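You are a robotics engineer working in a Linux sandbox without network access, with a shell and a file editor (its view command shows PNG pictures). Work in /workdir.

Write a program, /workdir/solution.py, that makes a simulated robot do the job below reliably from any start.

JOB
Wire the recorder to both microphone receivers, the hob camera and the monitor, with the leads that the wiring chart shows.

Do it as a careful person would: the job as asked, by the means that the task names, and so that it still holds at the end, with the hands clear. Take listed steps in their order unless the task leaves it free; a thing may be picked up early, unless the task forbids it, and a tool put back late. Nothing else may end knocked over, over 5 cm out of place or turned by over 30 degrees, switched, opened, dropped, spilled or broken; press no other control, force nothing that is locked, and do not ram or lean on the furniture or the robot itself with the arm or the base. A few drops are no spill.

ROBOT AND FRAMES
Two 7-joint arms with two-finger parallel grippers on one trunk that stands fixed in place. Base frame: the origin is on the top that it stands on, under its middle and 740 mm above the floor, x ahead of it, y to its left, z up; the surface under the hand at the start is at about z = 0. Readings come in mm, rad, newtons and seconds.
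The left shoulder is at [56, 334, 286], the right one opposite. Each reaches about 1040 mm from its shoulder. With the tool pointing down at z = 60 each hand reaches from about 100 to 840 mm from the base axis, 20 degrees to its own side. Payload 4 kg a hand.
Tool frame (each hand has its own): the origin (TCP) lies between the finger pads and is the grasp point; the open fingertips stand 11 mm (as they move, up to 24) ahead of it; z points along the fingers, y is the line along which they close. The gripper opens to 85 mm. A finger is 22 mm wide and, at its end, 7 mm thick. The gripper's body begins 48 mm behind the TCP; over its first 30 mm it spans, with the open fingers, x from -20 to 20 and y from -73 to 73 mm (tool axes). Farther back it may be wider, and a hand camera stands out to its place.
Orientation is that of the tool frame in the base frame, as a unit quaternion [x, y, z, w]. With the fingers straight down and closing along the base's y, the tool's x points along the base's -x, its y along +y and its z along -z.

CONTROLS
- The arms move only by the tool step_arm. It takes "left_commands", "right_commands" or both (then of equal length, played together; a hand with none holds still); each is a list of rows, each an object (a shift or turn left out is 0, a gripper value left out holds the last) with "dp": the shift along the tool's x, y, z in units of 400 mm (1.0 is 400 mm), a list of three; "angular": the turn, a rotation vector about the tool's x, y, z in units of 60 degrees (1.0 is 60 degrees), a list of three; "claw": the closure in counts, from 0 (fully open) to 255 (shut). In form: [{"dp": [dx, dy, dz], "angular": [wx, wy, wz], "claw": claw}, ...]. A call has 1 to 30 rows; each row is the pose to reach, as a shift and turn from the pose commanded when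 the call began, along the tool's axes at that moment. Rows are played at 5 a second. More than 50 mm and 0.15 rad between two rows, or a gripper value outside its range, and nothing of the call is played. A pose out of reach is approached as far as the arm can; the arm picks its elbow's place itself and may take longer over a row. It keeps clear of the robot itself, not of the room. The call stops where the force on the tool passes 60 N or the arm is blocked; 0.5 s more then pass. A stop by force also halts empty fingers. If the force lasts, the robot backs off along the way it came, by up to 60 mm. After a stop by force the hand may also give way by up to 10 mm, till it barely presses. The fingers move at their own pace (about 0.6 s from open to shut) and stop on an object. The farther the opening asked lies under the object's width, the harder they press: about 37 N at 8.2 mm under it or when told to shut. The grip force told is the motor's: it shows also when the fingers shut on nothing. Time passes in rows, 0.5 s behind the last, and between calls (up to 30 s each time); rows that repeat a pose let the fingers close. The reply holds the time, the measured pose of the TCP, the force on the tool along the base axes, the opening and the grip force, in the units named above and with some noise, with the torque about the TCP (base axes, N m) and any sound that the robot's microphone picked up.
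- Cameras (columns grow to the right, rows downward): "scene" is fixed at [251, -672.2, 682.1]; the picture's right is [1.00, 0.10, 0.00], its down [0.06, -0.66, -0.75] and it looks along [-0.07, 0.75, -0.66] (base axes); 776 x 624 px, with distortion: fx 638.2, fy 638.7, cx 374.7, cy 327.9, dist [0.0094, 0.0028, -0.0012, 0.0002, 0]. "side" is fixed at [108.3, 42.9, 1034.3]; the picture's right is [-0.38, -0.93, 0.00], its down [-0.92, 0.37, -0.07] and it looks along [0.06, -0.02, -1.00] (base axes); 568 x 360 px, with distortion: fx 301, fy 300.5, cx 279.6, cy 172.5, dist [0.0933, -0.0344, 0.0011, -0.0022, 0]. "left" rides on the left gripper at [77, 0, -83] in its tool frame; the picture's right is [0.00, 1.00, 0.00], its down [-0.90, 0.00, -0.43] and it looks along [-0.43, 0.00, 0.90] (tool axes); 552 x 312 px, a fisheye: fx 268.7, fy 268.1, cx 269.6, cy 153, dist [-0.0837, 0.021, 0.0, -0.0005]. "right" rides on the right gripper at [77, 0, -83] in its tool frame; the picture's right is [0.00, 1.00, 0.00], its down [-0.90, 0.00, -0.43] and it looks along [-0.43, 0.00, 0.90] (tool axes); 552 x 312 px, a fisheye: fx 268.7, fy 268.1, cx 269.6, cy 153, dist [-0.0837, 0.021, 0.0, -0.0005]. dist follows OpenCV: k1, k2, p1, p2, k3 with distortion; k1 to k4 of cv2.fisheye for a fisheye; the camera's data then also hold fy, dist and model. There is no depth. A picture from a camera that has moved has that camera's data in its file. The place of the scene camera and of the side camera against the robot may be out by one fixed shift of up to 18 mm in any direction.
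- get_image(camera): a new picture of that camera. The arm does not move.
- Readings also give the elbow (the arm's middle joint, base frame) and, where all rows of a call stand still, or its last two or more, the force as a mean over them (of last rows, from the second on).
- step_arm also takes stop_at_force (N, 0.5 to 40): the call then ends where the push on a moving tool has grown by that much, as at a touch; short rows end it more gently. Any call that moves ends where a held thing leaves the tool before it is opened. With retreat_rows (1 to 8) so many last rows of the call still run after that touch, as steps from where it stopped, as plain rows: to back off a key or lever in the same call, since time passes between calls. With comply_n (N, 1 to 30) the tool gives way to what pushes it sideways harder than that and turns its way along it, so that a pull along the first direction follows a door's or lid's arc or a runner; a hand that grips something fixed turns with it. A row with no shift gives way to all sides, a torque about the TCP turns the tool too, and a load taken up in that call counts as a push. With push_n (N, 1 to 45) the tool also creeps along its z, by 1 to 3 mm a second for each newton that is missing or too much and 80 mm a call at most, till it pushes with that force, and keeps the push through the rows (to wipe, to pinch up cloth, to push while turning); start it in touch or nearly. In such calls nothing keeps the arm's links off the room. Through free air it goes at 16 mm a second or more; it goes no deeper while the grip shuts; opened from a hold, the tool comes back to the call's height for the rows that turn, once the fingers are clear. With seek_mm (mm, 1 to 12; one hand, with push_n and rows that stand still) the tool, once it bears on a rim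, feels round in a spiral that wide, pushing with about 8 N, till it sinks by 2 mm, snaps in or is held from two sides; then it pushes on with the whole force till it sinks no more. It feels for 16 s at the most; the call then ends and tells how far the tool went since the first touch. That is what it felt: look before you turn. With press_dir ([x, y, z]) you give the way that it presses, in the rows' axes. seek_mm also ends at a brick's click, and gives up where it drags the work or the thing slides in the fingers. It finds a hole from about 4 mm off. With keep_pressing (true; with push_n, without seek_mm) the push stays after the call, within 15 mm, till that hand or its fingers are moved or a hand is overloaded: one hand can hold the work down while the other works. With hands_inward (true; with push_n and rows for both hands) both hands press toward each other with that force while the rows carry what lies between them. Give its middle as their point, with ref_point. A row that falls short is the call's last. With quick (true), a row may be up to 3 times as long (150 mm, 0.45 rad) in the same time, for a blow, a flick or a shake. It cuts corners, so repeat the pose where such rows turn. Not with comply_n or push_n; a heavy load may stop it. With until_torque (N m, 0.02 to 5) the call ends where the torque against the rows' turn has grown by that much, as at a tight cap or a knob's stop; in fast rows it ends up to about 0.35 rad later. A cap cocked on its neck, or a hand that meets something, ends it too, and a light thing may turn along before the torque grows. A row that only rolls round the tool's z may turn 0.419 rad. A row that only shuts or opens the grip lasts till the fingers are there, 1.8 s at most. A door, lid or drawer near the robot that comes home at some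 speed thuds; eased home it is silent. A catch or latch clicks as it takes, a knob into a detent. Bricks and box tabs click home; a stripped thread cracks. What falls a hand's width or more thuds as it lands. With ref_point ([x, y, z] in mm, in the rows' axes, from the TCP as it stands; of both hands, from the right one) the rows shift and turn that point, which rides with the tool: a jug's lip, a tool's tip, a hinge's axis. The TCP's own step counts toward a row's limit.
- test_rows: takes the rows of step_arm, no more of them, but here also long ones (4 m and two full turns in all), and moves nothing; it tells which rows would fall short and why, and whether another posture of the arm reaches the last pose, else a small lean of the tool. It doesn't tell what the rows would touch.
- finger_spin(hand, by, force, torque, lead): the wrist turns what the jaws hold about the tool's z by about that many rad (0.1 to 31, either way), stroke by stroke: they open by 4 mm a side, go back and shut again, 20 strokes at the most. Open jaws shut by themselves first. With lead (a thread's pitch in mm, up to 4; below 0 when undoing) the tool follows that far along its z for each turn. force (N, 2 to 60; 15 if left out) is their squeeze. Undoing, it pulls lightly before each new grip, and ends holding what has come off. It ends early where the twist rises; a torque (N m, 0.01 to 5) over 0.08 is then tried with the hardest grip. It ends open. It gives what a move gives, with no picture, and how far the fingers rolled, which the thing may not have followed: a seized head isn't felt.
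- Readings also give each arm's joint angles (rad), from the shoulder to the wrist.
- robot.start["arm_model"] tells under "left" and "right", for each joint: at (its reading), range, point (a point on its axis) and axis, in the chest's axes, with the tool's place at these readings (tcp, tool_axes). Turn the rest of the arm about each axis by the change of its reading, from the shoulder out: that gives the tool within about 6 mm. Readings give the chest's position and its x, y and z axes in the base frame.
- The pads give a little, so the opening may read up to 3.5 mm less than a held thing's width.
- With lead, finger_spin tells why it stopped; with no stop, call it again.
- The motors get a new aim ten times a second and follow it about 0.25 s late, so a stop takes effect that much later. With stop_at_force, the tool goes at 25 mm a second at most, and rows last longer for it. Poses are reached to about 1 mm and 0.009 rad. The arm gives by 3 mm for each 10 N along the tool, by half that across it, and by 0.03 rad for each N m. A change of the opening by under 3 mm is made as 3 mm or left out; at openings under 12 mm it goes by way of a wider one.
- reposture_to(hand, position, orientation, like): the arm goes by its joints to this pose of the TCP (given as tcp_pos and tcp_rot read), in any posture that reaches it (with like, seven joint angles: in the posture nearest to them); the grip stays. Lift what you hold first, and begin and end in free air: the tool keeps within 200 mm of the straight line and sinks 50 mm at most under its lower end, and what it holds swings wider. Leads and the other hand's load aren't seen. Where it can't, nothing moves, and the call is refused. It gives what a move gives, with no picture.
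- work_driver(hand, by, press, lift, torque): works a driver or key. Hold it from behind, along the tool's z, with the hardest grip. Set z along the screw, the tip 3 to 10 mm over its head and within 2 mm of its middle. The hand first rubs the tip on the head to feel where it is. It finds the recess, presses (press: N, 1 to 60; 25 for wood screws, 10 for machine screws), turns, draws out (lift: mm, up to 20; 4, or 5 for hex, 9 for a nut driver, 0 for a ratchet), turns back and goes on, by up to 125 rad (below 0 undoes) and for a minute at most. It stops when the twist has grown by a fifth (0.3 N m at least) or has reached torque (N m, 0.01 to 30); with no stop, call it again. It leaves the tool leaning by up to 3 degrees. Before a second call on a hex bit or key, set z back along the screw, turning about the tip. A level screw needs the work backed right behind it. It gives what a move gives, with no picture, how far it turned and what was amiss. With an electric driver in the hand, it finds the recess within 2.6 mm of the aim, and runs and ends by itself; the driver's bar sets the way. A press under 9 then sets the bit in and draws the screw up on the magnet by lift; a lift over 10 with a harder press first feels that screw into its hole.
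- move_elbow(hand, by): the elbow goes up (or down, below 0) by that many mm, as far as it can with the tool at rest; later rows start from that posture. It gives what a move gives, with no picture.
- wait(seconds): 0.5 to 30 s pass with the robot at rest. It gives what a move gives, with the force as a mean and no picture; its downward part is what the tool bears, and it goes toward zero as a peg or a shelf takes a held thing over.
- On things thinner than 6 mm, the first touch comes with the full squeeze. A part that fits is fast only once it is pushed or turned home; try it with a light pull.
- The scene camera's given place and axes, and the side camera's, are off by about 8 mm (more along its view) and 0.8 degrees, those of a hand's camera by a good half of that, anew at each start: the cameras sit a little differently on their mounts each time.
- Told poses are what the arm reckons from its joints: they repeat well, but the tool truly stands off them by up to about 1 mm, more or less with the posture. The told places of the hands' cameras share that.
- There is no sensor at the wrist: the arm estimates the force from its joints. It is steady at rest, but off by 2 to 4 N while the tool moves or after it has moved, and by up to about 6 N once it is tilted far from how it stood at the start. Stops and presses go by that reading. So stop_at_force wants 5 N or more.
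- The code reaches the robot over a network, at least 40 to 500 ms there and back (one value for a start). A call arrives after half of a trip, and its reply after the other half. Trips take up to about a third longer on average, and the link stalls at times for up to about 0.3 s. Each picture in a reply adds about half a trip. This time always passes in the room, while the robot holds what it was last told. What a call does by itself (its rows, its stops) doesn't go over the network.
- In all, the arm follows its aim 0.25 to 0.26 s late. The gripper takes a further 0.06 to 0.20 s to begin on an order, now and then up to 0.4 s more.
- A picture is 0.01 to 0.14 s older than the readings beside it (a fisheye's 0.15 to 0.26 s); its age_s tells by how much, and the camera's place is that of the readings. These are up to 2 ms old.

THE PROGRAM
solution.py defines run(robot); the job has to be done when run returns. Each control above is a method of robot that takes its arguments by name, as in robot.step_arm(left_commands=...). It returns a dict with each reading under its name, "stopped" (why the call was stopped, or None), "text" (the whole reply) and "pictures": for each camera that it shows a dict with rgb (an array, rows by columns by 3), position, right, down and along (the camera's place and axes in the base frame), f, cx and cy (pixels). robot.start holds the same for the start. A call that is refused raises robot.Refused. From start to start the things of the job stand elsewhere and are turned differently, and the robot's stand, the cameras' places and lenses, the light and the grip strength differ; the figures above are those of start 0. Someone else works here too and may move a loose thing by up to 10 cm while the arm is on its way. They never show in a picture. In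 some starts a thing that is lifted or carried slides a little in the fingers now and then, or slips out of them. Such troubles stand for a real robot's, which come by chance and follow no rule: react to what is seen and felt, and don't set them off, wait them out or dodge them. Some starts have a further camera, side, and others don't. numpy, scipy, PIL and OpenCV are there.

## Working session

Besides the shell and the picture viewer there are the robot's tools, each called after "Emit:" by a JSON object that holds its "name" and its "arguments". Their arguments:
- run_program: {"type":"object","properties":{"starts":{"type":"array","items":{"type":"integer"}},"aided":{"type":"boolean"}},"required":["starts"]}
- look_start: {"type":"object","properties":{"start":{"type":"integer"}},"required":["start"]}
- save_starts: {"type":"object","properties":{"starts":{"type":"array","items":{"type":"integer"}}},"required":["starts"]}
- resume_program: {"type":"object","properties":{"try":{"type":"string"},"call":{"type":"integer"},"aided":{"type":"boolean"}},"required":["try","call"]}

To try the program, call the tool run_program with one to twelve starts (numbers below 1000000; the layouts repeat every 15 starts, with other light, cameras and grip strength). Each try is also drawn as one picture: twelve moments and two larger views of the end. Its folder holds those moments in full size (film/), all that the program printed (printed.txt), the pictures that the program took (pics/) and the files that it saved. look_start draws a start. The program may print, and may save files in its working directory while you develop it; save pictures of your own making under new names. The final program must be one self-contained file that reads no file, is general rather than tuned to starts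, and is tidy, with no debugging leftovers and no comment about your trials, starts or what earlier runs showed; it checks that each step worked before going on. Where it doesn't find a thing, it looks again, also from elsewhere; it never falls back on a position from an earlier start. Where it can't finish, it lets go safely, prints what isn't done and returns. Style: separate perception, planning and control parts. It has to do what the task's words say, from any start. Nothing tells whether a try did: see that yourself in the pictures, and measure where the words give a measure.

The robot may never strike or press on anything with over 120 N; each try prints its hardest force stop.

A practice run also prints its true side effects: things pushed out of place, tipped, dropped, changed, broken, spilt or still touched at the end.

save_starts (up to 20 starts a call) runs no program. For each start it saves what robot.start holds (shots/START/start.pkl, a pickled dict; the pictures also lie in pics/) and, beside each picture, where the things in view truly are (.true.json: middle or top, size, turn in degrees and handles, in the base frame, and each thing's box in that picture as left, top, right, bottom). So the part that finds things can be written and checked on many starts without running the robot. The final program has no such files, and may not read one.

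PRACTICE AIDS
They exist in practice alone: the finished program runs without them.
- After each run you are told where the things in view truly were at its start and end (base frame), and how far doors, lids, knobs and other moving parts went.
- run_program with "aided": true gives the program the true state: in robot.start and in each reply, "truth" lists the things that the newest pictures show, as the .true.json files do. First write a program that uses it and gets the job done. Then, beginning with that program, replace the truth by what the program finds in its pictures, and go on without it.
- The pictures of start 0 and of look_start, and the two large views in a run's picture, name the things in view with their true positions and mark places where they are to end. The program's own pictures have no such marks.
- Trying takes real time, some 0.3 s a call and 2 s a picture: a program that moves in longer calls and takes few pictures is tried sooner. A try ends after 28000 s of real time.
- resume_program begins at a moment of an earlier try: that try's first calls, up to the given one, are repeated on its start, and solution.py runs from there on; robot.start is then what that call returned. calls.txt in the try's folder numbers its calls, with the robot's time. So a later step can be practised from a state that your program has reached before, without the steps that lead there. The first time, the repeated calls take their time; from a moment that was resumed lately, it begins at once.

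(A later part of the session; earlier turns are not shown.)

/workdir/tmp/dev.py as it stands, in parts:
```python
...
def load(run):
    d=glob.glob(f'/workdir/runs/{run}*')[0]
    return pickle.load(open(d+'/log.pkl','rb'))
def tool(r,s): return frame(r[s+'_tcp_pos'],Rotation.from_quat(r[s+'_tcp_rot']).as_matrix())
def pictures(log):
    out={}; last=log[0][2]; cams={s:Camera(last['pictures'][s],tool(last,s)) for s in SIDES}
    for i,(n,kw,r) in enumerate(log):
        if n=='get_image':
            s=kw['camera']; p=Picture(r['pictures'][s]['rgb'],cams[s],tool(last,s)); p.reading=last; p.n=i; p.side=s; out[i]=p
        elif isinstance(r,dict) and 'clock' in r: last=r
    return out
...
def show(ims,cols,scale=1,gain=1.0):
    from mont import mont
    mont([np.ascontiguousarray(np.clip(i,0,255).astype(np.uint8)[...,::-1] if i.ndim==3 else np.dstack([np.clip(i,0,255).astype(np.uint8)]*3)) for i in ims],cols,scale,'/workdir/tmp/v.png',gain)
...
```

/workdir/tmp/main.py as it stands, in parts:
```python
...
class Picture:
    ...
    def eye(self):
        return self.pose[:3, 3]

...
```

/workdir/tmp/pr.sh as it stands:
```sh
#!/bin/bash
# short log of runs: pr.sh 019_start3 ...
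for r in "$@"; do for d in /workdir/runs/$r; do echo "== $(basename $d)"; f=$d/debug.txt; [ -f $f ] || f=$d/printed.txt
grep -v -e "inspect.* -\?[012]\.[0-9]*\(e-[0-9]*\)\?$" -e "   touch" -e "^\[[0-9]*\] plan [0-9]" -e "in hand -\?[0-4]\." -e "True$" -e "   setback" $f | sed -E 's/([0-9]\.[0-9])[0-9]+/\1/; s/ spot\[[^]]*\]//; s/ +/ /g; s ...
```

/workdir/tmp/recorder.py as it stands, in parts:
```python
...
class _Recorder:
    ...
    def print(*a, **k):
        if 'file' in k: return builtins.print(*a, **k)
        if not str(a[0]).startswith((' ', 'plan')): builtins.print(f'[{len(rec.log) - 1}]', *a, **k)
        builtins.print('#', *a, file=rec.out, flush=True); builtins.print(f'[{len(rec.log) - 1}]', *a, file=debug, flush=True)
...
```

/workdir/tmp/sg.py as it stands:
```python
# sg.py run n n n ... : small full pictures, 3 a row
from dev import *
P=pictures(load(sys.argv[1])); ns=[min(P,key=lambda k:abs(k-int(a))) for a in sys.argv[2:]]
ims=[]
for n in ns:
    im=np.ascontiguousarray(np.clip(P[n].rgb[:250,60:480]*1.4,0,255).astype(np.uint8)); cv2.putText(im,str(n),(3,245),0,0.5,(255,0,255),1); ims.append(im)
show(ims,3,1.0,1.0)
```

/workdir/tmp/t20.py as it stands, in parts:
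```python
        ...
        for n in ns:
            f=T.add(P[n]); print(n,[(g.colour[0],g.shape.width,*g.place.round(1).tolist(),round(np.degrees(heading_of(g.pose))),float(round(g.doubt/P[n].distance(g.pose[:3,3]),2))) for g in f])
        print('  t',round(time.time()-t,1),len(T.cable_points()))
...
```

```bash
cd /workdir/tmp && tmp=1; ./pr.sh 024_start36 | grep -v height | head -150; grep -n "^2[23][0-9] " ../runs/024_start36/trace.txt | cut -c1-200
```

```text
== 024_start36
[84] -> 9.3 l blue cable plug[286 397] h-108 hand80 tilt0 open20 -> [182 572] h80
[90] width 3.4
[112] -> 6.3 l blue cable plug[173 514] h-110 hand-99 tilt10 open20 -> [211 643] h-99
[118] width 3.4
[137] -> 0.5 l blue body plug[200 577] h-108 hand-108 tilt10 open28 -> HOST h0
[143] width 14.8
[165] -> 3.6 l blue body plug[155 574] h-91 hand-91 tilt0 open28 -> MIC 2 h0
[171] width 14.8
[231] No look with the left hand: the left arm did not arrive (stopped (left hand): the force on the tool passed its limit at 60 N (the readings are from after the stop); the commanded pose is now the
[236] -> 3.1 l red body plug[ 67 447] h-94 hand-94 tilt30 open28 -> CHEF h0
[242] width 14.8
[297] plan NONE
[347] plan NONE
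[366] -> 9.1 r yellow ENDS plug[290 272] h112 hand14 tilt12 open55 -> [200 158] h-6
[372] width 35.0
[395] -> 2.4 l yellow body plug[243 255] h111 hand111 tilt10 open34 -> CAMERA h0
[401] width 21.3
[426] -> 7.3 l yellow cable plug[193 147] h120 hand124 tilt10 open20 -> [233 57] h124
[432] width 2.7
[453] -> 7.3 l yellow body plug[190 122] h140 hand125 tilt20 open41 -> [218 147] h100
[459] width 12.5
[462] The yellow lead: the fingers hold 12.5 mm instead of 21.0 mm.
[476] -> 6.4 l yellow edge plug[194 115] h140 hand140 tilt15 open25 -> [211 115] h140
[482] width 12.5
[502] -> 6.4 l yellow edge plug[205 144] h138 hand138 tilt15 open25 -> [226 204] h38
[508] width 15.2
[512] The yellow lead: the fingers hold 15.2 mm instead of 12.0 mm.
[524] -> 6.6 l yellow body plug[203 144] h140 hand-40 tilt-20 open34 -> [223 137] h-60
[530] width 23.2
[533] The yellow lead: the fingers hold 23.2 mm instead of 21.0 mm.
[546] -> 9.6 l yellow edge plug[203 144] h140 hand170 tilt10 open42 -> [221 181] h40
[552] width 0.0
[555] The yellow lead: the fingers hold 0.0 mm instead of 12.0 mm.
[570] -> 6.5 l yellow edge plug[219 182] h129 hand129 tilt15 open25 -> [242 241] h29
[576] width 14.4
[580] The yellow lead: the fingers hold 14.4 mm instead of 12.0 mm.
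[594] -> 6.5 l yellow cable plug[219 180] h130 hand-56 tilt-10 open20 -> [216 114] h-56
[600] width 3.0
[618] -> 8.5 l yellow cable plug[194 152] h137 hand-31 tilt0 open20 -> [235 86] h-31
[624] width 2.7
[646] -> 5.7 r yellow body plug[193 114] h146 hand-34 tilt-10 open29 -> CAM h-180
[652] width 22.8
[655] The yellow lead: the fingers hold 22.8 mm instead of 21.0 mm.
[673] -> 2.1 l green body plug[157 191] h103 hand103 tilt15 open34 -> MONITOR h0
[680] The green lead: the fingers met something 5 mm too early.
[694] -> 3.2 l green body plug[157 192] h103 hand103 tilt15 open34 -> MONITOR h0
[700] width 20.9
[732] -> 0.7 r green body plug[117 184] h92 hand92 tilt10 open34 -> MON h0
[738] width 21.3
[821] plan NONE
[871] plan NONE
[887] -> 6.6 l yellow cable plug[184 119] h144 hand112 tilt10 open20 -> [188 -15] h112
[893] width 3.0
[915] -> 2.0 r yellow body plug[125 48] h159 hand-21 tilt-5 open34 -> CAM h-180
[921] width 12.2
[924] The yellow lead: the fingers hold 12.2 mm instead of 21.0 mm.
[935] -> 6.7 r yellow cable plug[121 46] h161 hand-28 tilt0 open20 -> [188 -8] h-28
[941] width 2.7
[955] -> 7.0 r yellow body plug[111 21] h177 hand-3 tilt-30 open34 -> [147 18] h-23
[961] width 12.2
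[964] The yellow lead: the fingers hold 12.2 mm instead of 21.0 mm.
[977] -> 6.4 r yellow edge plug[111 18] h178 hand178 tilt10 open25 -> [153 33] h158
[983] width 12.2
[1016] -> 2.5 r yellow body plug[109 16] h178 hand-167 tilt5 open41 -> CAM h0
[1022] width 12.2
[1025] The yellow lead: the fingers hold 12.2 mm instead of 21.0 mm.
[1052] -> 6.2 r yellow cable plug[109 12] h-172 hand-180 tilt0 open20 -> [146 86] h-180
[1058] width 6.5
[1061] The yellow lead: the fingers hold 6.5 mm instead of 4.6 mm.
[1087] -> 6.5 l yellow edge plug[110 15] h-175 hand170 tilt15 open32 -> [133 -0] h-155
[1093] width 12.2
[1114] -> 6.8 l yellow edge plug[112 17] h-179 hand-179 tilt20 open25 -> [137 66] h-139
[1120] width 12.2
[1148] -> 1.9 r yellow body plug[97 96] h179 hand-1 tilt-5 open34 -> CAM h-180
[1154] width 12.2
[1157] The yellow lead: the fingers hold 12.2 mm instead of 21.0 mm.
[1172] -> 6.2 r yellow edge plug[97 93] h-180 hand-180 tilt5 open25 -> [138 49] h-120
[1178] width 12.2
[1195] -> 2.6 r yellow body plug[89 72] h179 hand-1 tilt-5 open34 -> CAM h-180
[1201] width 12.2
[1204] The yellow lead: the fingers hold 12.2 mm instead of 21.0 mm.
[1265] plan NONE
[1315] plan NONE
[1332] -> 6.8 l yellow edge plug[87 70] h180 hand180 tilt20 open25 -> [132 74] h-160
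[1338] width 12.2
[1369] -> 2.6 r yellow body plug[111 93] h170 hand-10 tilt-10 open34 -> CAM h-180
[1375] width 12.2
[1378] The yellow lead: the fingers hold 12.2 mm instead of 21.0 mm.
[1389] -> 6.7 r yellow cable plug[109 91] h169 hand-10 tilt0 open20 -> [177 53] h-10
[1395] width 2.7
[1410] -> 6.7 r yellow edge plug[132 68] h157 hand-23 tilt-5 open25 -> [152 63] h-23
[1416] width 12.5
[1430] -> 6.7 r yellow cable plug[115 48] h170 hand-22 tilt0 open20 -> [183 2] h-22
[1436] width 3.0
[1453] -> 6.8 r yellow edge plug[106 18] h-179 hand-179 tilt20 open25 -> [132 42] h-159
[1459] width 12.2
[1487] -> 2.2 r yellow body plug[110 60] h175 hand-5 tilt-10 open34 -> CAM h-180
[1493] width 12.2
[1496] The yellow lead: the fingers hold 12.2 mm instead of 21.0 mm.
[1525] -> 2.4 r yellow body plug[108 53] h175 hand-170 tilt5 open41 -> CAM h0
[1531] width 12.2
[1534] The yellow lead: the fingers hold 12.2 mm instead of 21.0 mm.
[1562] -> 6.3 r yellow cable plug[103 52] h-178 hand174 tilt0 open20 -> [140 98] h174
[1568] width 6.5
[1571] The yellow lead: the fingers hold 6.5 mm instead of 4.6 mm.
[1587] -> 6.0 r yellow edge plug[105 56] h174 hand174 tilt15 open25 -> [136 63] h-146
[1593] width 12.2
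[1609] -> 2.2 r yellow body plug[107 76] h171 hand-9 tilt0 open34 -> CAM h-180
[1615] width 12.2
[1618] The yellow lead: the fingers hold 12.2 mm instead of 21.0 mm.
[1628] -> 6.5 r yellow cable plug[106 73] h171 hand-12 tilt0 open20 -> [154 111] h-12
[1634] width 2.7
[1700] plan NONE
[1749] plan NONE
[1765] -> 7.0 l yellow cable plug[117 119] h164 hand110 tilt10 open20 -> [196 17] h110
[1771] width 3.0
[1790] -> 5.9 l yellow edge plug[133 75] h152 hand152 tilt15 open25 -> [156 55] h152
[1796] width 12.2
[1826] -> 6.4 r yellow edge plug[137 86] h148 hand-32 tilt-10 open25 -> [156 98] h-32
[1832] -> 6.5 r yellow edge plug[133 88] h157 hand157 tilt15 open25 -> [176 57] h77
[1838] width 12.5
[1866] -> 6.0 r yellow edge plug[134 71] h129 hand129 tilt20 open25 -> [159 84] h89
[1872] width 12.2
[1894] -> 5.8 r yellow edge plug[128 90] h129 hand129 tilt20 open25 -> [159 83] h89
[1900] width 12.2
[1921] -> 6.0 r yellow edge plug[123 88] h133 hand133 tilt15 open25 -> [176 75] h73
[1927] width 12.2
[1949] -> 5.3 r yellow edge plug[145 89] h119 hand119 tilt20 open25 -> [177 78] h79
[1955] width 12.2
[1977] -> 6.1 r yellow edge plug[141 88] h121 hand121 tilt20 open25 -> [173 173] h61
[1983] width 12.2
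[2004] -> 5.7 r yellow edge plug[148 186] h112 hand112 tilt10 open25 -> [156 180] h72
[2010] width 12.2
[2032] -> 5.5 l yellow edge plug[179 188] h93 hand93 tilt20 open25 -> [191 170] h53
[2038] width 12.2
[2057] -> 5.8 l yellow edge plug[170 185] h100 hand100 tilt20 open25 -> [187 165] h40
[2063] width 12.2
[2082] -> 5.6 l yellow edge plug[170 185] h97 hand97 tilt20 open25 -> [192 168] h57
[2088] width 12.2
[2097] inspect MONITOR 3.5
[2123] Not done: no plug is home in MIC 1, CAM.
244:220 get_im l        
245:221 repost l 409.1 cpu0.9  [449.3, 311.2, 374.7] [1.0, 0.7, 0.5] 45.2  
246:222 repost l 411.3   [529.3, 122.3, 517.0] [-0.2, 0.1, 2.2] 45.2  
247:223 repost l 413.5   [490.8, -4.6, 636.3] [-0.1, 1.9, 1.3] 45.2  
248:224 repost l 415.8   [488.2, -32.1, 546.9] [-1.2, 2.2, 1.3] 45.2  
249:225 repost l 418.1   [382.7, -45.1, 387.7] [0.8, 0.7, 0.8] 45.2  
250:226 repost l 420.5   [158.6, -3.3, 302.6] [0.7, 0.1, -0.3] 45.2  
251:227 wait r 421.5   [59.3, -659.4, 400.2] [0.0, 0.9, 3.2] 45.2  
252:228 get_im l        
253:229 repost l 424.9 cpu1.0  [474.8, -128.1, 469.9] [0.8, 1.1, 0.9] 45.2  
254:230 repost l 427.9   [682.5, -30.8, 735.4] [0.1, 2.3, 1.7] 45.2  
255:231 repost l 429.9   [786.9, 249.2, 752.8] [-7.3, 4.8, -0.3] 48.6 {'stops so far': '1, the hardest at 60 N', 'stopped (left hand)': 'the force on the tool passed its limit at 60 N (the readings ar
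258:232 repost l 432.7 cpu0.5  [542.4, 725.7, 588.1] [-2.5, 1.2, 2.7] 50.9 {'stops so far': '1, the hardest at 60 N'} 
259:233 repost l 435.9   [318.4, 712.6, 237.9] [-0.6, 1.2, 1.6] 50.9 {'stops so far': '1, the hardest at 60 N'} 
260:234 repost l 438.6   [70.6, 483.1, 116.7] [3.0, 2.8, 0.3] 50.9 {'stops so far': '1, the hardest at 60 N'} 
261:235 wait r 439.7   [59.6, -659.1, 400.1] [-1.2, 1.0, 3.0] 45.2 {'stops so far': '1, the hardest at 60 N'} 
262:236 get_im l        
264:237 step_a l 441.9 cpu1.0  [70.7, 482.9, 116.6] [3.1, 3.2, 0.2] 27.7 {'stops so far': '1, the hardest at 60 N'} 
265:238 test_r l       {'every row is in reach': ''} every row is in reach
266:239 step_a l 443.7   [68.3, 457.1, 42.5] [3.9, 2.6, 0.8] 27.7 {'stops so far': '1, the hardest at 60 N'} 
```

View /workdir/runs/024_start36/film.png

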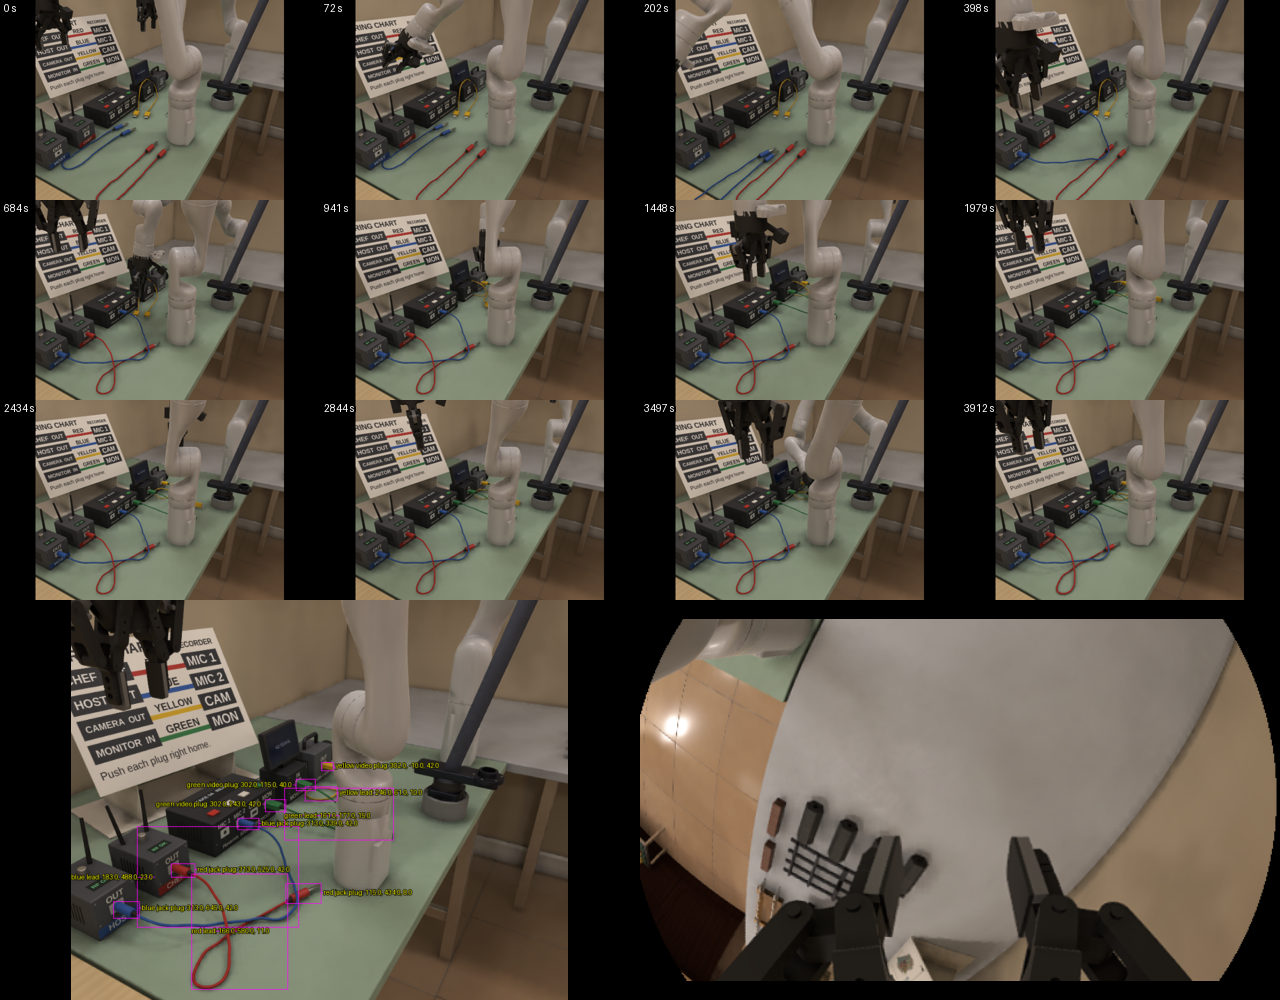

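```bash
cd /workdir/tmp && python sg.py 024_start36 262 355 366 385 395 418 426 445 476 502 935 1890
```

```text
(no output)
```

View /workdir/tmp/v.png

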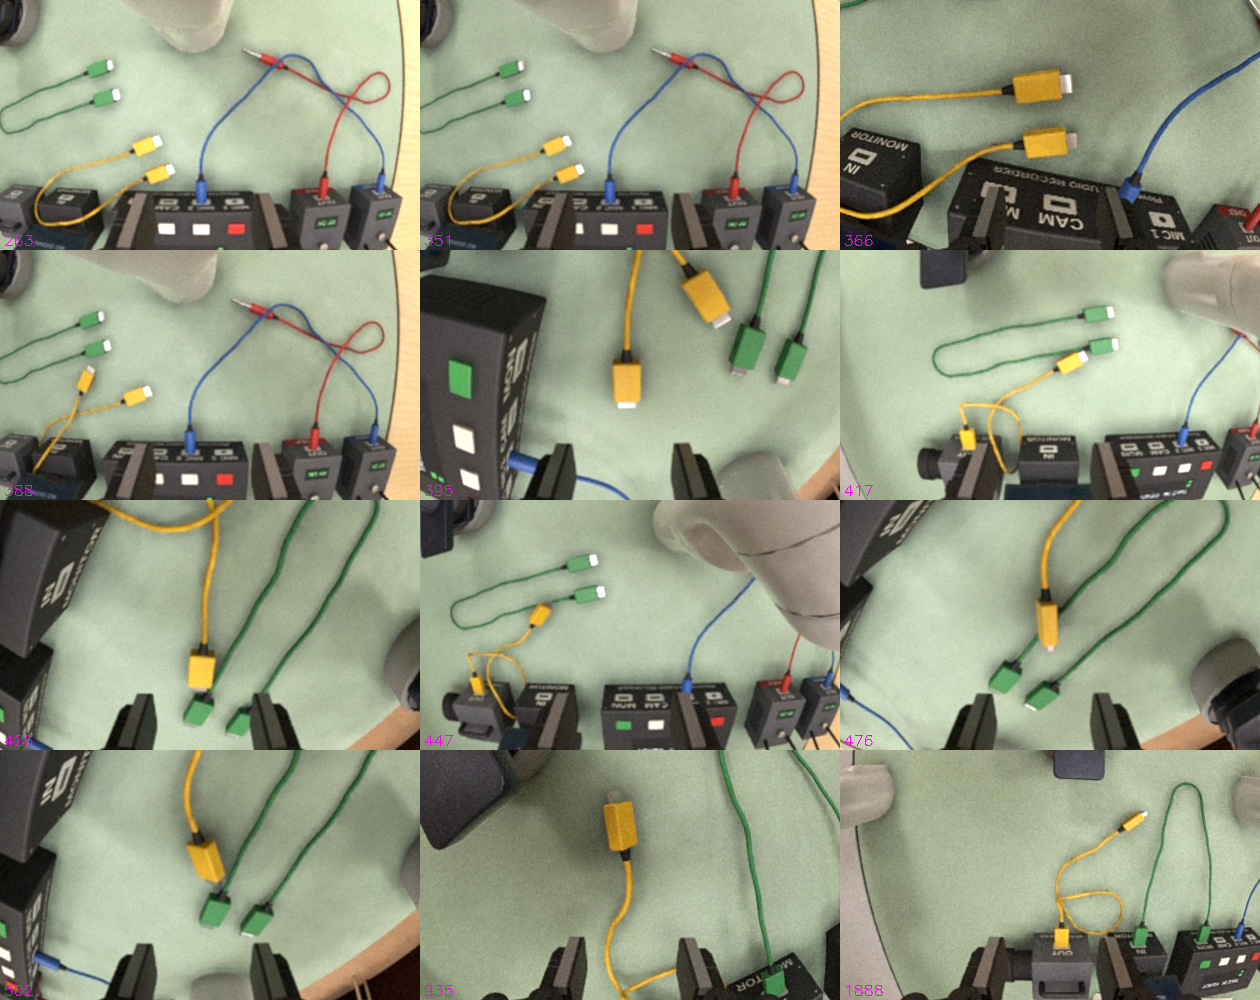

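```bash
cd /workdir/tmp && sed -i 's/f=T.add(P\[n\]); print/T.add(P[n]); f=T.looks[-1].plugs; print/' t20.py && python - <<'E'
from dev import *
for r,a,b in (('024_start56',705,765),('024_start36',250,300),('024_start44',282,302)):
    P=pictures(load(r)); print(r,[(n,p.side[0],p.eye.round().tolist()) for n,p in P.items() if a<=n<=b])
E
python t20.py 024_start56 720,726,732,738,745; cp v.png v1.png; python t20.py 024_start36 259,263,267,272; cp v.png v2.png;  python t20.py 024_start44 286,289; python -c "
import cv2,numpy as np
a=[cv2.imread(f) for f in ('v1.png','v2.png','v.png')]; cv2.imwrite('v.png',np.vstack([i[:,:820] for i in a]))"
```

```text
024_start56 [(707, 'r', [184.0, 115.0, 133.0]), (715, 'r', [196.0, 115.0, 191.0]), (718, 'r', [83.0, 40.0, 386.0]), (722, 'r', [152.0, 240.0, 399.0]), (726, 'r', [83.0, -120.0, 386.0]), (733, 'l', [151.0, 399.0, 398.0]), (742, 'l', [3.0, 140.0, 385.0]), (745, 'l', [153.0, 140.0, 384.0]), (752, 'r', [152.0, -309.0, 398.0]), (763, 'l', [83.0, 590.0, 384.0])]
024_start36 [(255, 'l', [223.0, 524.0, 206.0]), (259, 'l', [82.0, 547.0, 383.0]), (263, 'l', [151.0, 347.0, 396.0]), (267, 'l', [82.0, 707.0, 384.0]), (275, 'l', [83.0, 187.0, 383.0]), (282, 'l', [71.0, 447.0, 397.0]), (285, 'l', [152.0, 446.0, 384.0]), (290, 'l', [83.0, 896.0, 384.0]), (297, 'l', [83.0, -4.0, 383.0])]
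024_start44 [(282, 'l', [203.0, -309.0, 240.0]), (286, 'l', [84.0, -159.0, 384.0]), (289, 'l', [84.0, 41.0, 384.0]), (297, 'r', [153.0, -319.0, 399.0]), (301, 'r', [87.0, 174.0, 387.0])]
718 []
726 []
733 []
742 []
745 []
  t 1.7 4106
259 [('y', 21, 292.8, 265.1, 113, 0.1), ('g', 21, 170.1, 182.9, 99, 0.11)]
263 [('y', 21, 290.8, 268.5, 112, 0.08), ('y', 21, 246.0, 250.7, 110, 0.09), ('g', 21, 121.7, 178.0, 101, 0.09), ('g', 21, 169.0, 186.8, 103, 0.09)]
267 []
275 [('y', 21, 289.7, 271.5, 112, 0.06), ('y', 21, 244.7, 254.2, 112, 0.05), ('g', 21, 121.3, 180.7, 101, 0.06), ('g', 21, 168.3, 190.0, 101, 0.07)]
  t 2.4 2770
286 [('y', 21, 302.6, -282.2, 85, 0.09), ('g', 21, 105.6, -19.3, 68, 0.08), ('g', 21, 150.2, -37.0, 69, 0.07)]
289 [('g', 21, 149.9, -37.7, 68, 0.08), ('g', 21, 105.1, -20.0, 68, 0.09)]
  t 1.0 1933
```

View /workdir/tmp/v.png

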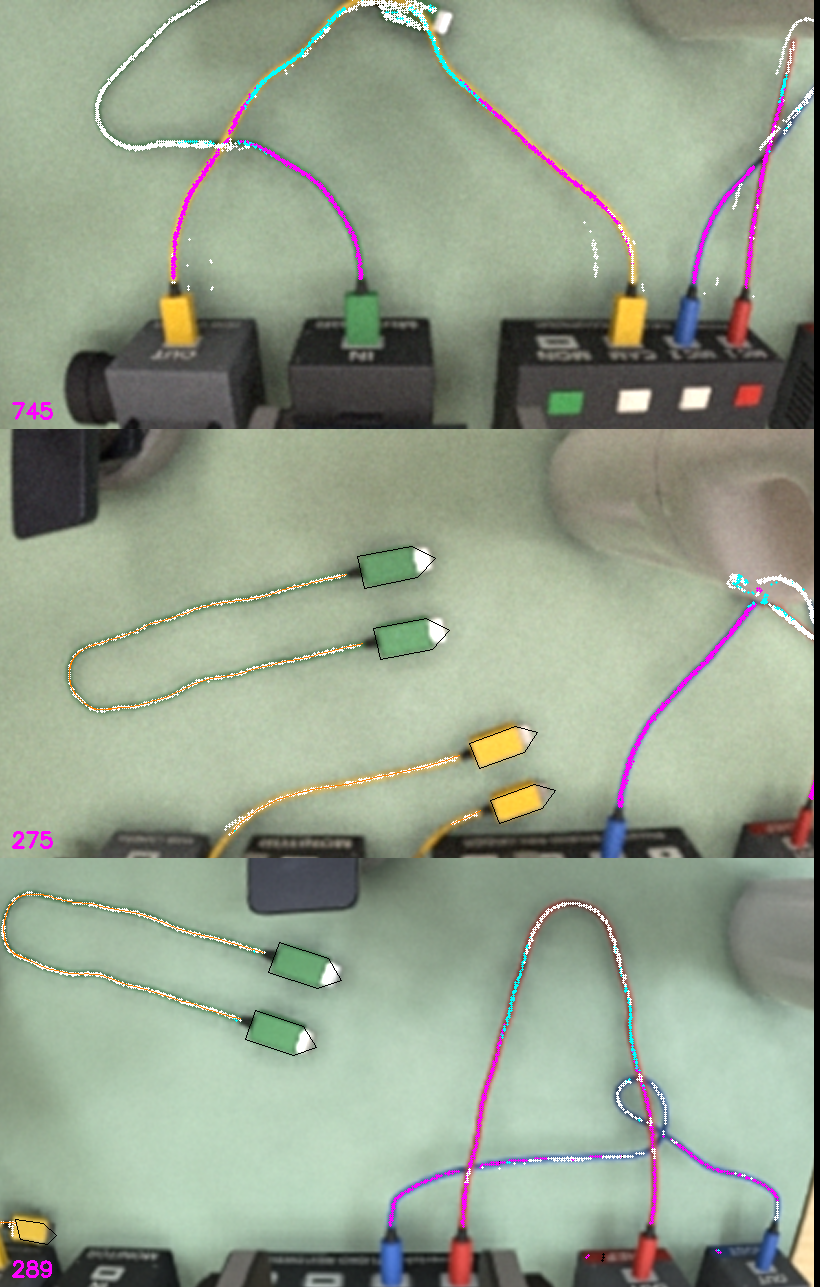

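```bash
cd /workdir/tmp && cat > t30.py <<'E'
import glob,re,numpy as np
pat=re.compile(r'\[(\d+)\]\s+(plan|->) \S+ (\w) (\w+) (\w+) plug\[\s*(\S+?)\.?\s+(\S+?)\.?\s*\] h(\S+) spot\[\s*(\S+?)\.?\s+(\S+?)\.?\s*\] hand(\S+) .*-> (.*) h\S+$')
for f in sorted(glob.glob('/workdir/runs/02[34]*/debug.txt')):
    L=[pat.match(l.strip()) for l in open(f)]; L=[m for m in L if m and m[2]=='->']
    for a,b in zip(L,L[1:]):
        if a[5]=='cable' and a[4]==b[4] and int(b[1])-int(a[1])>15:
            p=np.array([float(a[6]),float(a[7])]); s=np.array([float(a[9]),float(a[10])]); e=np.array([float(v) for v in a[12].strip('[]').split()]); q=np.array([float(b[6]),float(b[7])])
            h=np.radians(float(a[8])); R=np.array([[np.cos(h),np.sin(h)],[-np.sin(h),np.cos(h)]])
            d=np.linalg.norm(s-p); pull=e-s
            c=p.copy(); g=s.copy()
            for _ in range(50): g=g+pull/50; c=g+d*(c-g)/np.linalg.norm(c-g)
            hc=np.degrees(np.arctan2(*(c-g)[::-1])); w=lambda x:(x+180)%360-180
            print(f.split('/')[3][4:],a[1],a[4][0],f'len{d:.0f} pull',(R@pull).round(),'actual',(R@(q-p)).round(),round(w(float(b[8])-float(a[8]))),' chain',(R@(c-p)).round(),round(w(hc-float(a[8]))))
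E
python t30.py
```

```text
start37 180 r len77 pull [-56.  42.] actual [-27.  49.] 14  chain [-62.  16.] -22
start42 214 y len115 pull [ 11. 135.] actual [ 29. 119.] 8  chain [-48.  49.] -62
start36 84 b len57 pull [ -77. -151.] actual [ -76. -144.] -2  chain [-105. -104.] 59
start36 112 b len61 pull [-73.  -6.] actual [-68.   4.] 2  chain [-73.  -4.] 4
start36 426 y len51 pull [-47.  11.] actual [-20.  15.] 20  chain [-47.   4.] -8
start36 594 y len40 pull [-8. 45.] actual [-5. 37.] 7  chain [-22.  14.] -49
start36 618 y len37 pull [-38.  23.] actual [-25.  28.] 9  chain [-40.   8.] -20
start36 887 y len68 pull [-14. 101.] actual [ 6. 92.] 15  chain [-49.  46.] -61
start36 935 y len47 pull [-33.  30.] actual [ 1. 27.] 16  chain [-38.  10.] -24
start36 1052 y len37 pull [-10. -69.] actual [-1. -3.] -3  chain [-32. -34.] 66
start36 1389 y len37 pull [-37.  24.] actual [-27.  18.] -12  chain [-40.  10.] -23
start36 1430 y len47 pull [-28.  35.] actual [ 4. 31.] 11  chain [-34.  11.] -29
start36 1562 y len37 pull [ -2. -45.] actual [-2. -4.] -8  chain [-18. -14.] 56
start36 1628 y len36 pull [ -5. -44.] actual [ -4. -47.] -7  chain [-20. -15.] 54
start36 1765 y len68 pull [-38.  63.] actual [-28.  38.] -12  chain [-54.  31.] -42
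start44 103 b len189 pull [  44. -164.] actual [-27. -64.] 45  chain [-52. -63.] 65
start47 160 r len77 pull [-69.  13.] actual [-6. 17.] -4  chain [-69.   5.] -7
start48 100 b len66 pull [-42. -91.] actual [-13. -15.] 23  chain [-66. -46.] 50
start48 122 b len47 pull [-33. -30.] actual [-14.  -2.] 14  chain [-38. -12.] 27
start48 373 g len97 pull [-54. -84.] actual [-18. -59.] 13  chain [-73. -32.] 36
start49 153 r len78 pull [-68.  15.] actual [-64.  22.] 2  chain [-69.   5.] -7
start49 205 r len77 pull [-26.  97.] actual [-14.  96.] 1  chain [-55.  39.] -52
start49 444 g len53 pull [  4. 170.] actual [ 14. 179.] -153  chain [-46. 118.] -86
start54 166 r len57 pull [-66.  24.] actual [ 2. 68.] 10  chain [-68.  11.] -14
start54 324 y len42 pull [-29.  94.] actual [-33. 103.] 18  chain [-53.  61.] -66
start55 331 g len47 pull [-27. -36.] actual [-23. -33.] 2  chain [-34. -12.] 32
start56 440 r len140 pull [-159.  -69.] actual [-154.  -48.] 8  chain [-165.  -32.] 17
start56 466 r len77 pull [-61.  34.] actual [-53.  38.] -2  chain [-64.  12.] -17
start56 609 y len125 pull [-112.  -75.] actual [-106.  -61.] -8  chain [-122.  -49.] 27
```

```bash
cd /workdir/tmp && ./pr.sh 024_start45 024_start46 024_start47 024_start48 024_start50 024_start53 024_start55 | grep -v -e "height" -e "width" | cut -c1-130
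```

```text
== 024_start45
[65] -> 6.8 r yellow cable plug[255 3] h91 hand-89 tilt10 open20 -> [221 -97] h-89
[98] -> 1.0 r blue body plug[235 182] h-88 hand-88 tilt5 open28 -> HOST h0
[133] -> 6.2 l blue body plug[186 210] h-67 hand-67 tilt-30 open28 -> [226 176] h-67
[160] -> 0.8 r blue body plug[221 190] h-66 hand-66 tilt5 open28 -> MIC 2 h0
[189] -> 1.1 r red body plug[113 105] h-115 hand-115 tilt5 open28 -> CHEF h0
[219] -> 1.4 r red body plug[ 80 145] h-105 hand-105 tilt0 open28 -> MIC 1 h0
[252] -> 6.9 l yellow body plug[220 -48] h112 hand112 tilt5 open29 -> CAMERA h0
[280] -> 0.4 l yellow body plug[204 -65] h80 hand80 tilt10 open34 -> CAM h0
[310] -> 0.8 l green body plug[119 -80] h127 hand127 tilt10 open34 -> MONITOR h0
[339] -> 0.9 l green body plug[ 99 -126] h110 hand110 tilt5 open34 -> MON h0
[373] All four leads are plugged in at both ends.
== 024_start46
[81] -> 1.3 r blue body plug[298 144] h-84 hand-84 tilt0 open28 -> HOST h-0
[109] -> 1.0 r blue body plug[243 266] h-79 hand-79 tilt5 open28 -> MIC 2 h-0
[167] -> 1.7 r red body plug[145 163] h-107 hand-107 tilt5 open28 -> CHEF h-0
[226] -> 6.3 r red pin plug[ 99 177] h-106 hand-106 tilt0 open19 -> [170 168] h-106
[258] -> 1.0 r red body plug[172 189] h-84 hand-84 tilt0 open28 -> MIC 1 h-0
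[290] -> 1.8 l yellow body plug[223 17] h107 hand107 tilt10 open34 -> CAMERA h-0
[319] -> 0.4 l yellow body plug[197 -58] h106 hand106 tilt10 open34 -> CAM h-0
[354] -> 0.8 l green body plug[ 152 -172] h117 hand117 tilt5 open34 -> MONITOR h-0
[394] -> 3.1 l green body plug[ 108 -196] h109 hand-71 tilt0 open34 -> MON h180
[430] All four leads are plugged in at both ends.
== 024_start47
[74] -> 0.9 r blue body plug[282 140] h-86 hand-86 tilt5 open28 -> HOST h-0
[103] -> 2.1 r blue body plug[212 236] h-51 hand-66 tilt0 open35 -> MIC 2 h-0
[131] -> 2.7 r red body plug[142 -9] h-84 hand-84 tilt5 open28 -> CHEF h-0
[160] -> 6.3 r red cable plug[94 7] h-79 hand-81 tilt0 open20 -> [ 80 153] h-81
[184] -> 3.3 r red body plug[110 16] h-83 hand-98 tilt20 open35 -> MIC 1 h-0
[217] -> 1.1 l yellow body plug[243 -44] h114 hand114 tilt5 open34 -> CAMERA h-0
[245] -> 0.5 l yellow body plug[199 -64] h114 hand114 tilt10 open34 -> CAM h-0
[282] -> 0.7 l green body plug[ 124 -104] h120 hand120 tilt10 open34 -> MONITOR h-0
[319] -> 1.0 l green body plug[ 83 -130] h112 hand112 tilt5 open34 -> MON h-0
[353] All four leads are plugged in at both ends.
== 024_start48
[73] -> 9.8 r blue body plug[255 96] h-92 hand-92 tilt15 open28 -> MIC 2 h0
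[100] -> 6.7 r blue cable plug[312 76] h-80 hand-64 tilt0 open20 -> [198 166] h-64
[122] -> 5.8 r blue cable plug[295 86] h-57 hand-51 tilt0 open20 -> [224 135] h-51
[144] -> 3.8 r blue body plug[286 97] h-43 hand-43 tilt15 open28 -> HOST h0
[155] push [-7.4 -1.6 -1.6] False
[158] push [-5 -0.8 -1.3] False
[162] push [-13.1 -0.1 -1.8] False
[168] The blue lead: the plug did not go home.
[179] -> 0.9 r blue body plug[249 261] h21 hand21 tilt5 open28 -> HOST h0
[208] -> 1.4 r red body plug[150 131] h-116 hand-116 tilt5 open28 -> CHEF h0
[240] -> 2.4 r red body plug[ 54 164] h-117 hand63 tilt0 open28 -> MIC 1 h-180
[279] -> 1.2 l yellow body plug[ 255 -129] h111 hand111 tilt0 open34 -> CAMERA h0
[317] -> 1.2 l yellow body plug[ 220 -226] h58 hand58 tilt0 open34 -> CAM h0
[345] -> 0.8 l green body plug[157 -15] h62 hand62 tilt10 open34 -> MONITOR h0
[373] -> 6.5 l green cable plug[113 4] h63 hand68 tilt0 open20 -> [ 124 -171] h68
[396] -> 1.5 l green body plug[157 -39] h76 hand76 tilt20 open34 -> MON h0
[430] All four leads are plugged in at both ends.
== 024_start50
[86] -> 3.6 l blue body plug[298 443] h-116 hand64 tilt-15 open28 -> HOST h-180
[127] -> 3.5 l blue body plug[237 585] h-80 hand-80 tilt0 open28 -> MIC 2 h0
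[165] -> 5.7 l red body plug[132 489] h-71 hand-71 tilt20 open23 -> CHEF h0
[196] -> 7.3 l red body plug[ 80 444] h-85 hand-85 tilt40 open28 -> [117 596] h-85
[223] -> 2.9 l red body plug[ 80 549] h-121 hand-121 tilt10 open28 -> MIC 1 h0
[264] -> 2.0 r yellow body plug[231 316] h96 hand-84 tilt-15 open34 -> CAMERA h-180
[321] -> 0.9 r yellow body plug[182 168] h74 hand74 tilt10 open34 -> CAM h0
[364] -> 0.9 r green body plug[119 235] h87 hand87 tilt15 open34 -> MONITOR h0
[399] -> 2.1 r green body plug[ 72 243] h89 hand89 tilt15 open34 -> MON h0
[434] All four leads are plugged in at both ends.
== 024_start53
[85] -> 2.7 l blue body plug[232 453] h-57 hand-72 tilt20 open35 -> HOST h-0
[121] -> 6.5 l blue body plug[188 461] h-71 hand-71 tilt30 open28 -> [216 530] h-71
[145] -> 3.4 l blue body plug[220 521] h-70 hand-70 tilt0 open28 -> MIC 2 h-0
[183] -> 2.9 l red body plug[145 442] h-88 hand-88 tilt30 open28 -> CHEF h-0
[215] -> 7.6 l red body plug[ 94 438] h-84 hand-84 tilt40 open28 -> [118 590] h-84
[242] -> 2.9 l red body plug[ 83 545] h-118 hand-118 tilt10 open28 -> MIC 1 h-0
[274] -> 2.6 l yellow body plug[257 192] h117 hand-63 tilt-20 open34 -> CAMERA h180
[312] -> 0.9 r yellow body plug[218 83] h60 hand60 tilt5 open34 -> CAM h-0
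[350] -> 8.2 r green ENDS plug[210 287] h57 hand139 tilt0 open55 -> [211 240] h139
[383] -> 0.6 r green body plug[222 228] h57 hand57 tilt15 open34 -> MONITOR h-0
[415] -> 7.6 l green body plug[172 313] h57 hand57 tilt-40 open34 -> [221 216] h57
[445] -> 0.4 r green body plug[220 216] h52 hand52 tilt10 open34 -> MON h-0
[481] All four leads are plugged in at both ends.
== 024_start55
[69] -> 7.0 l blue pin plug[281 84] h-118 hand62 tilt10 open19 -> [195 -10] h82
[93] -> 7.5 l blue body plug[242 111] h-110 hand70 tilt30 open28 -> [194 97] h70
[121] -> 3.0 r blue body plug[141 54] h-122 hand-122 tilt10 open28 -> MIC 2 h0
[148] -> 2.7 r blue body plug[201 96] h-81 hand-81 tilt0 open28 -> HOST h0
[186] -> 0.9 r red body plug[163 179] h-119 hand-119 tilt5 open28 -> CHEF h0
[225] -> 3.1 r red body plug[116 202] h-104 hand76 tilt0 open28 -> MIC 1 h-180
[262] -> 3.7 l yellow body plug[281 -82] h78 hand63 tilt5 open41 -> CAMERA h0
[290] -> 0.4 l yellow body plug[236 -79] h70 hand70 tilt10 open34 -> CAM h0
[331] -> 7.1 r green cable plug[ 98 -15] h113 hand116 tilt0 open20 -> [161 -69] h116
[365] -> 0.8 l green body plug[137 -23] h115 hand115 tilt10 open34 -> MONITOR h0
[404] -> 0.8 l green body plug[ 79 -52] h114 hand114 tilt10 open34 -> MON h0
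[438] All four leads are plugged in at both ends.
```

View /workdir/start0/pics/000_scene.png

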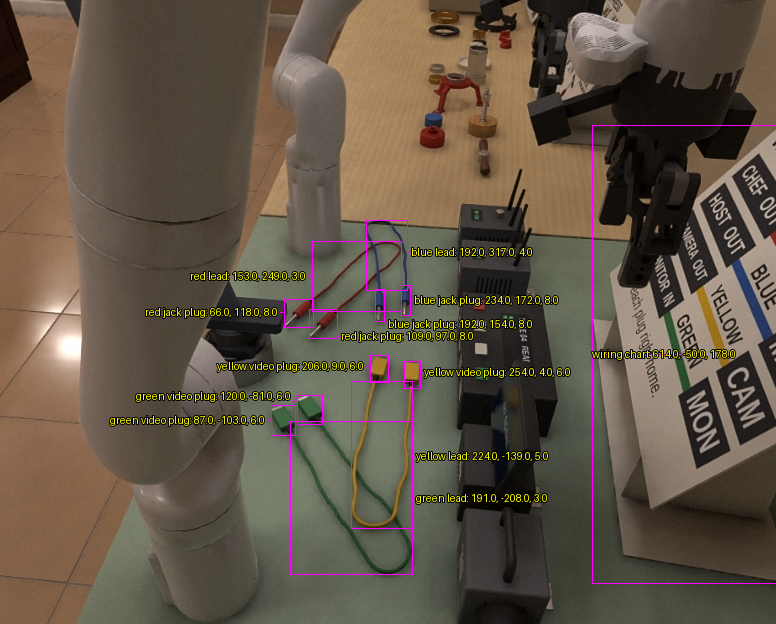

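```bash
cd /workdir/tmp && cat > t31.py <<'E'
# t31.py run:n ... : the overview nearest before call n
from dev import *
ims=[];C={}
for a in sys.argv[1:]:
    r,n=a.split(':'); n=int(n)
    if r not in C: C[r]=pictures(load(r))
    P=C[r]; k=max(k for k,p in P.items() if k<=n and p.eye[2]>350 and abs(p.tool[2,2])>.95)
    im=np.ascontiguousarray(np.clip(P[k].rgb[:200,70:490]*1.4,0,255).astype(np.uint8)); cv2.putText(im,f'{r[-2:]}:{k}',(3,195),0,0.5,(255,0,255),1); ims.append(im)
show(ims,3,1.0,1.0)
E
python t31.py 024_start46:290 024_start46:319 024_start46:354 024_start47:217 024_start47:245 024_start47:282 024_start48:73 024_start48:100 024_start48:144 024_start55:69 024_start55:93 024_start55:121 024_start45:65 024_start45:98 024_start45:252
```

```text
(no output)
```

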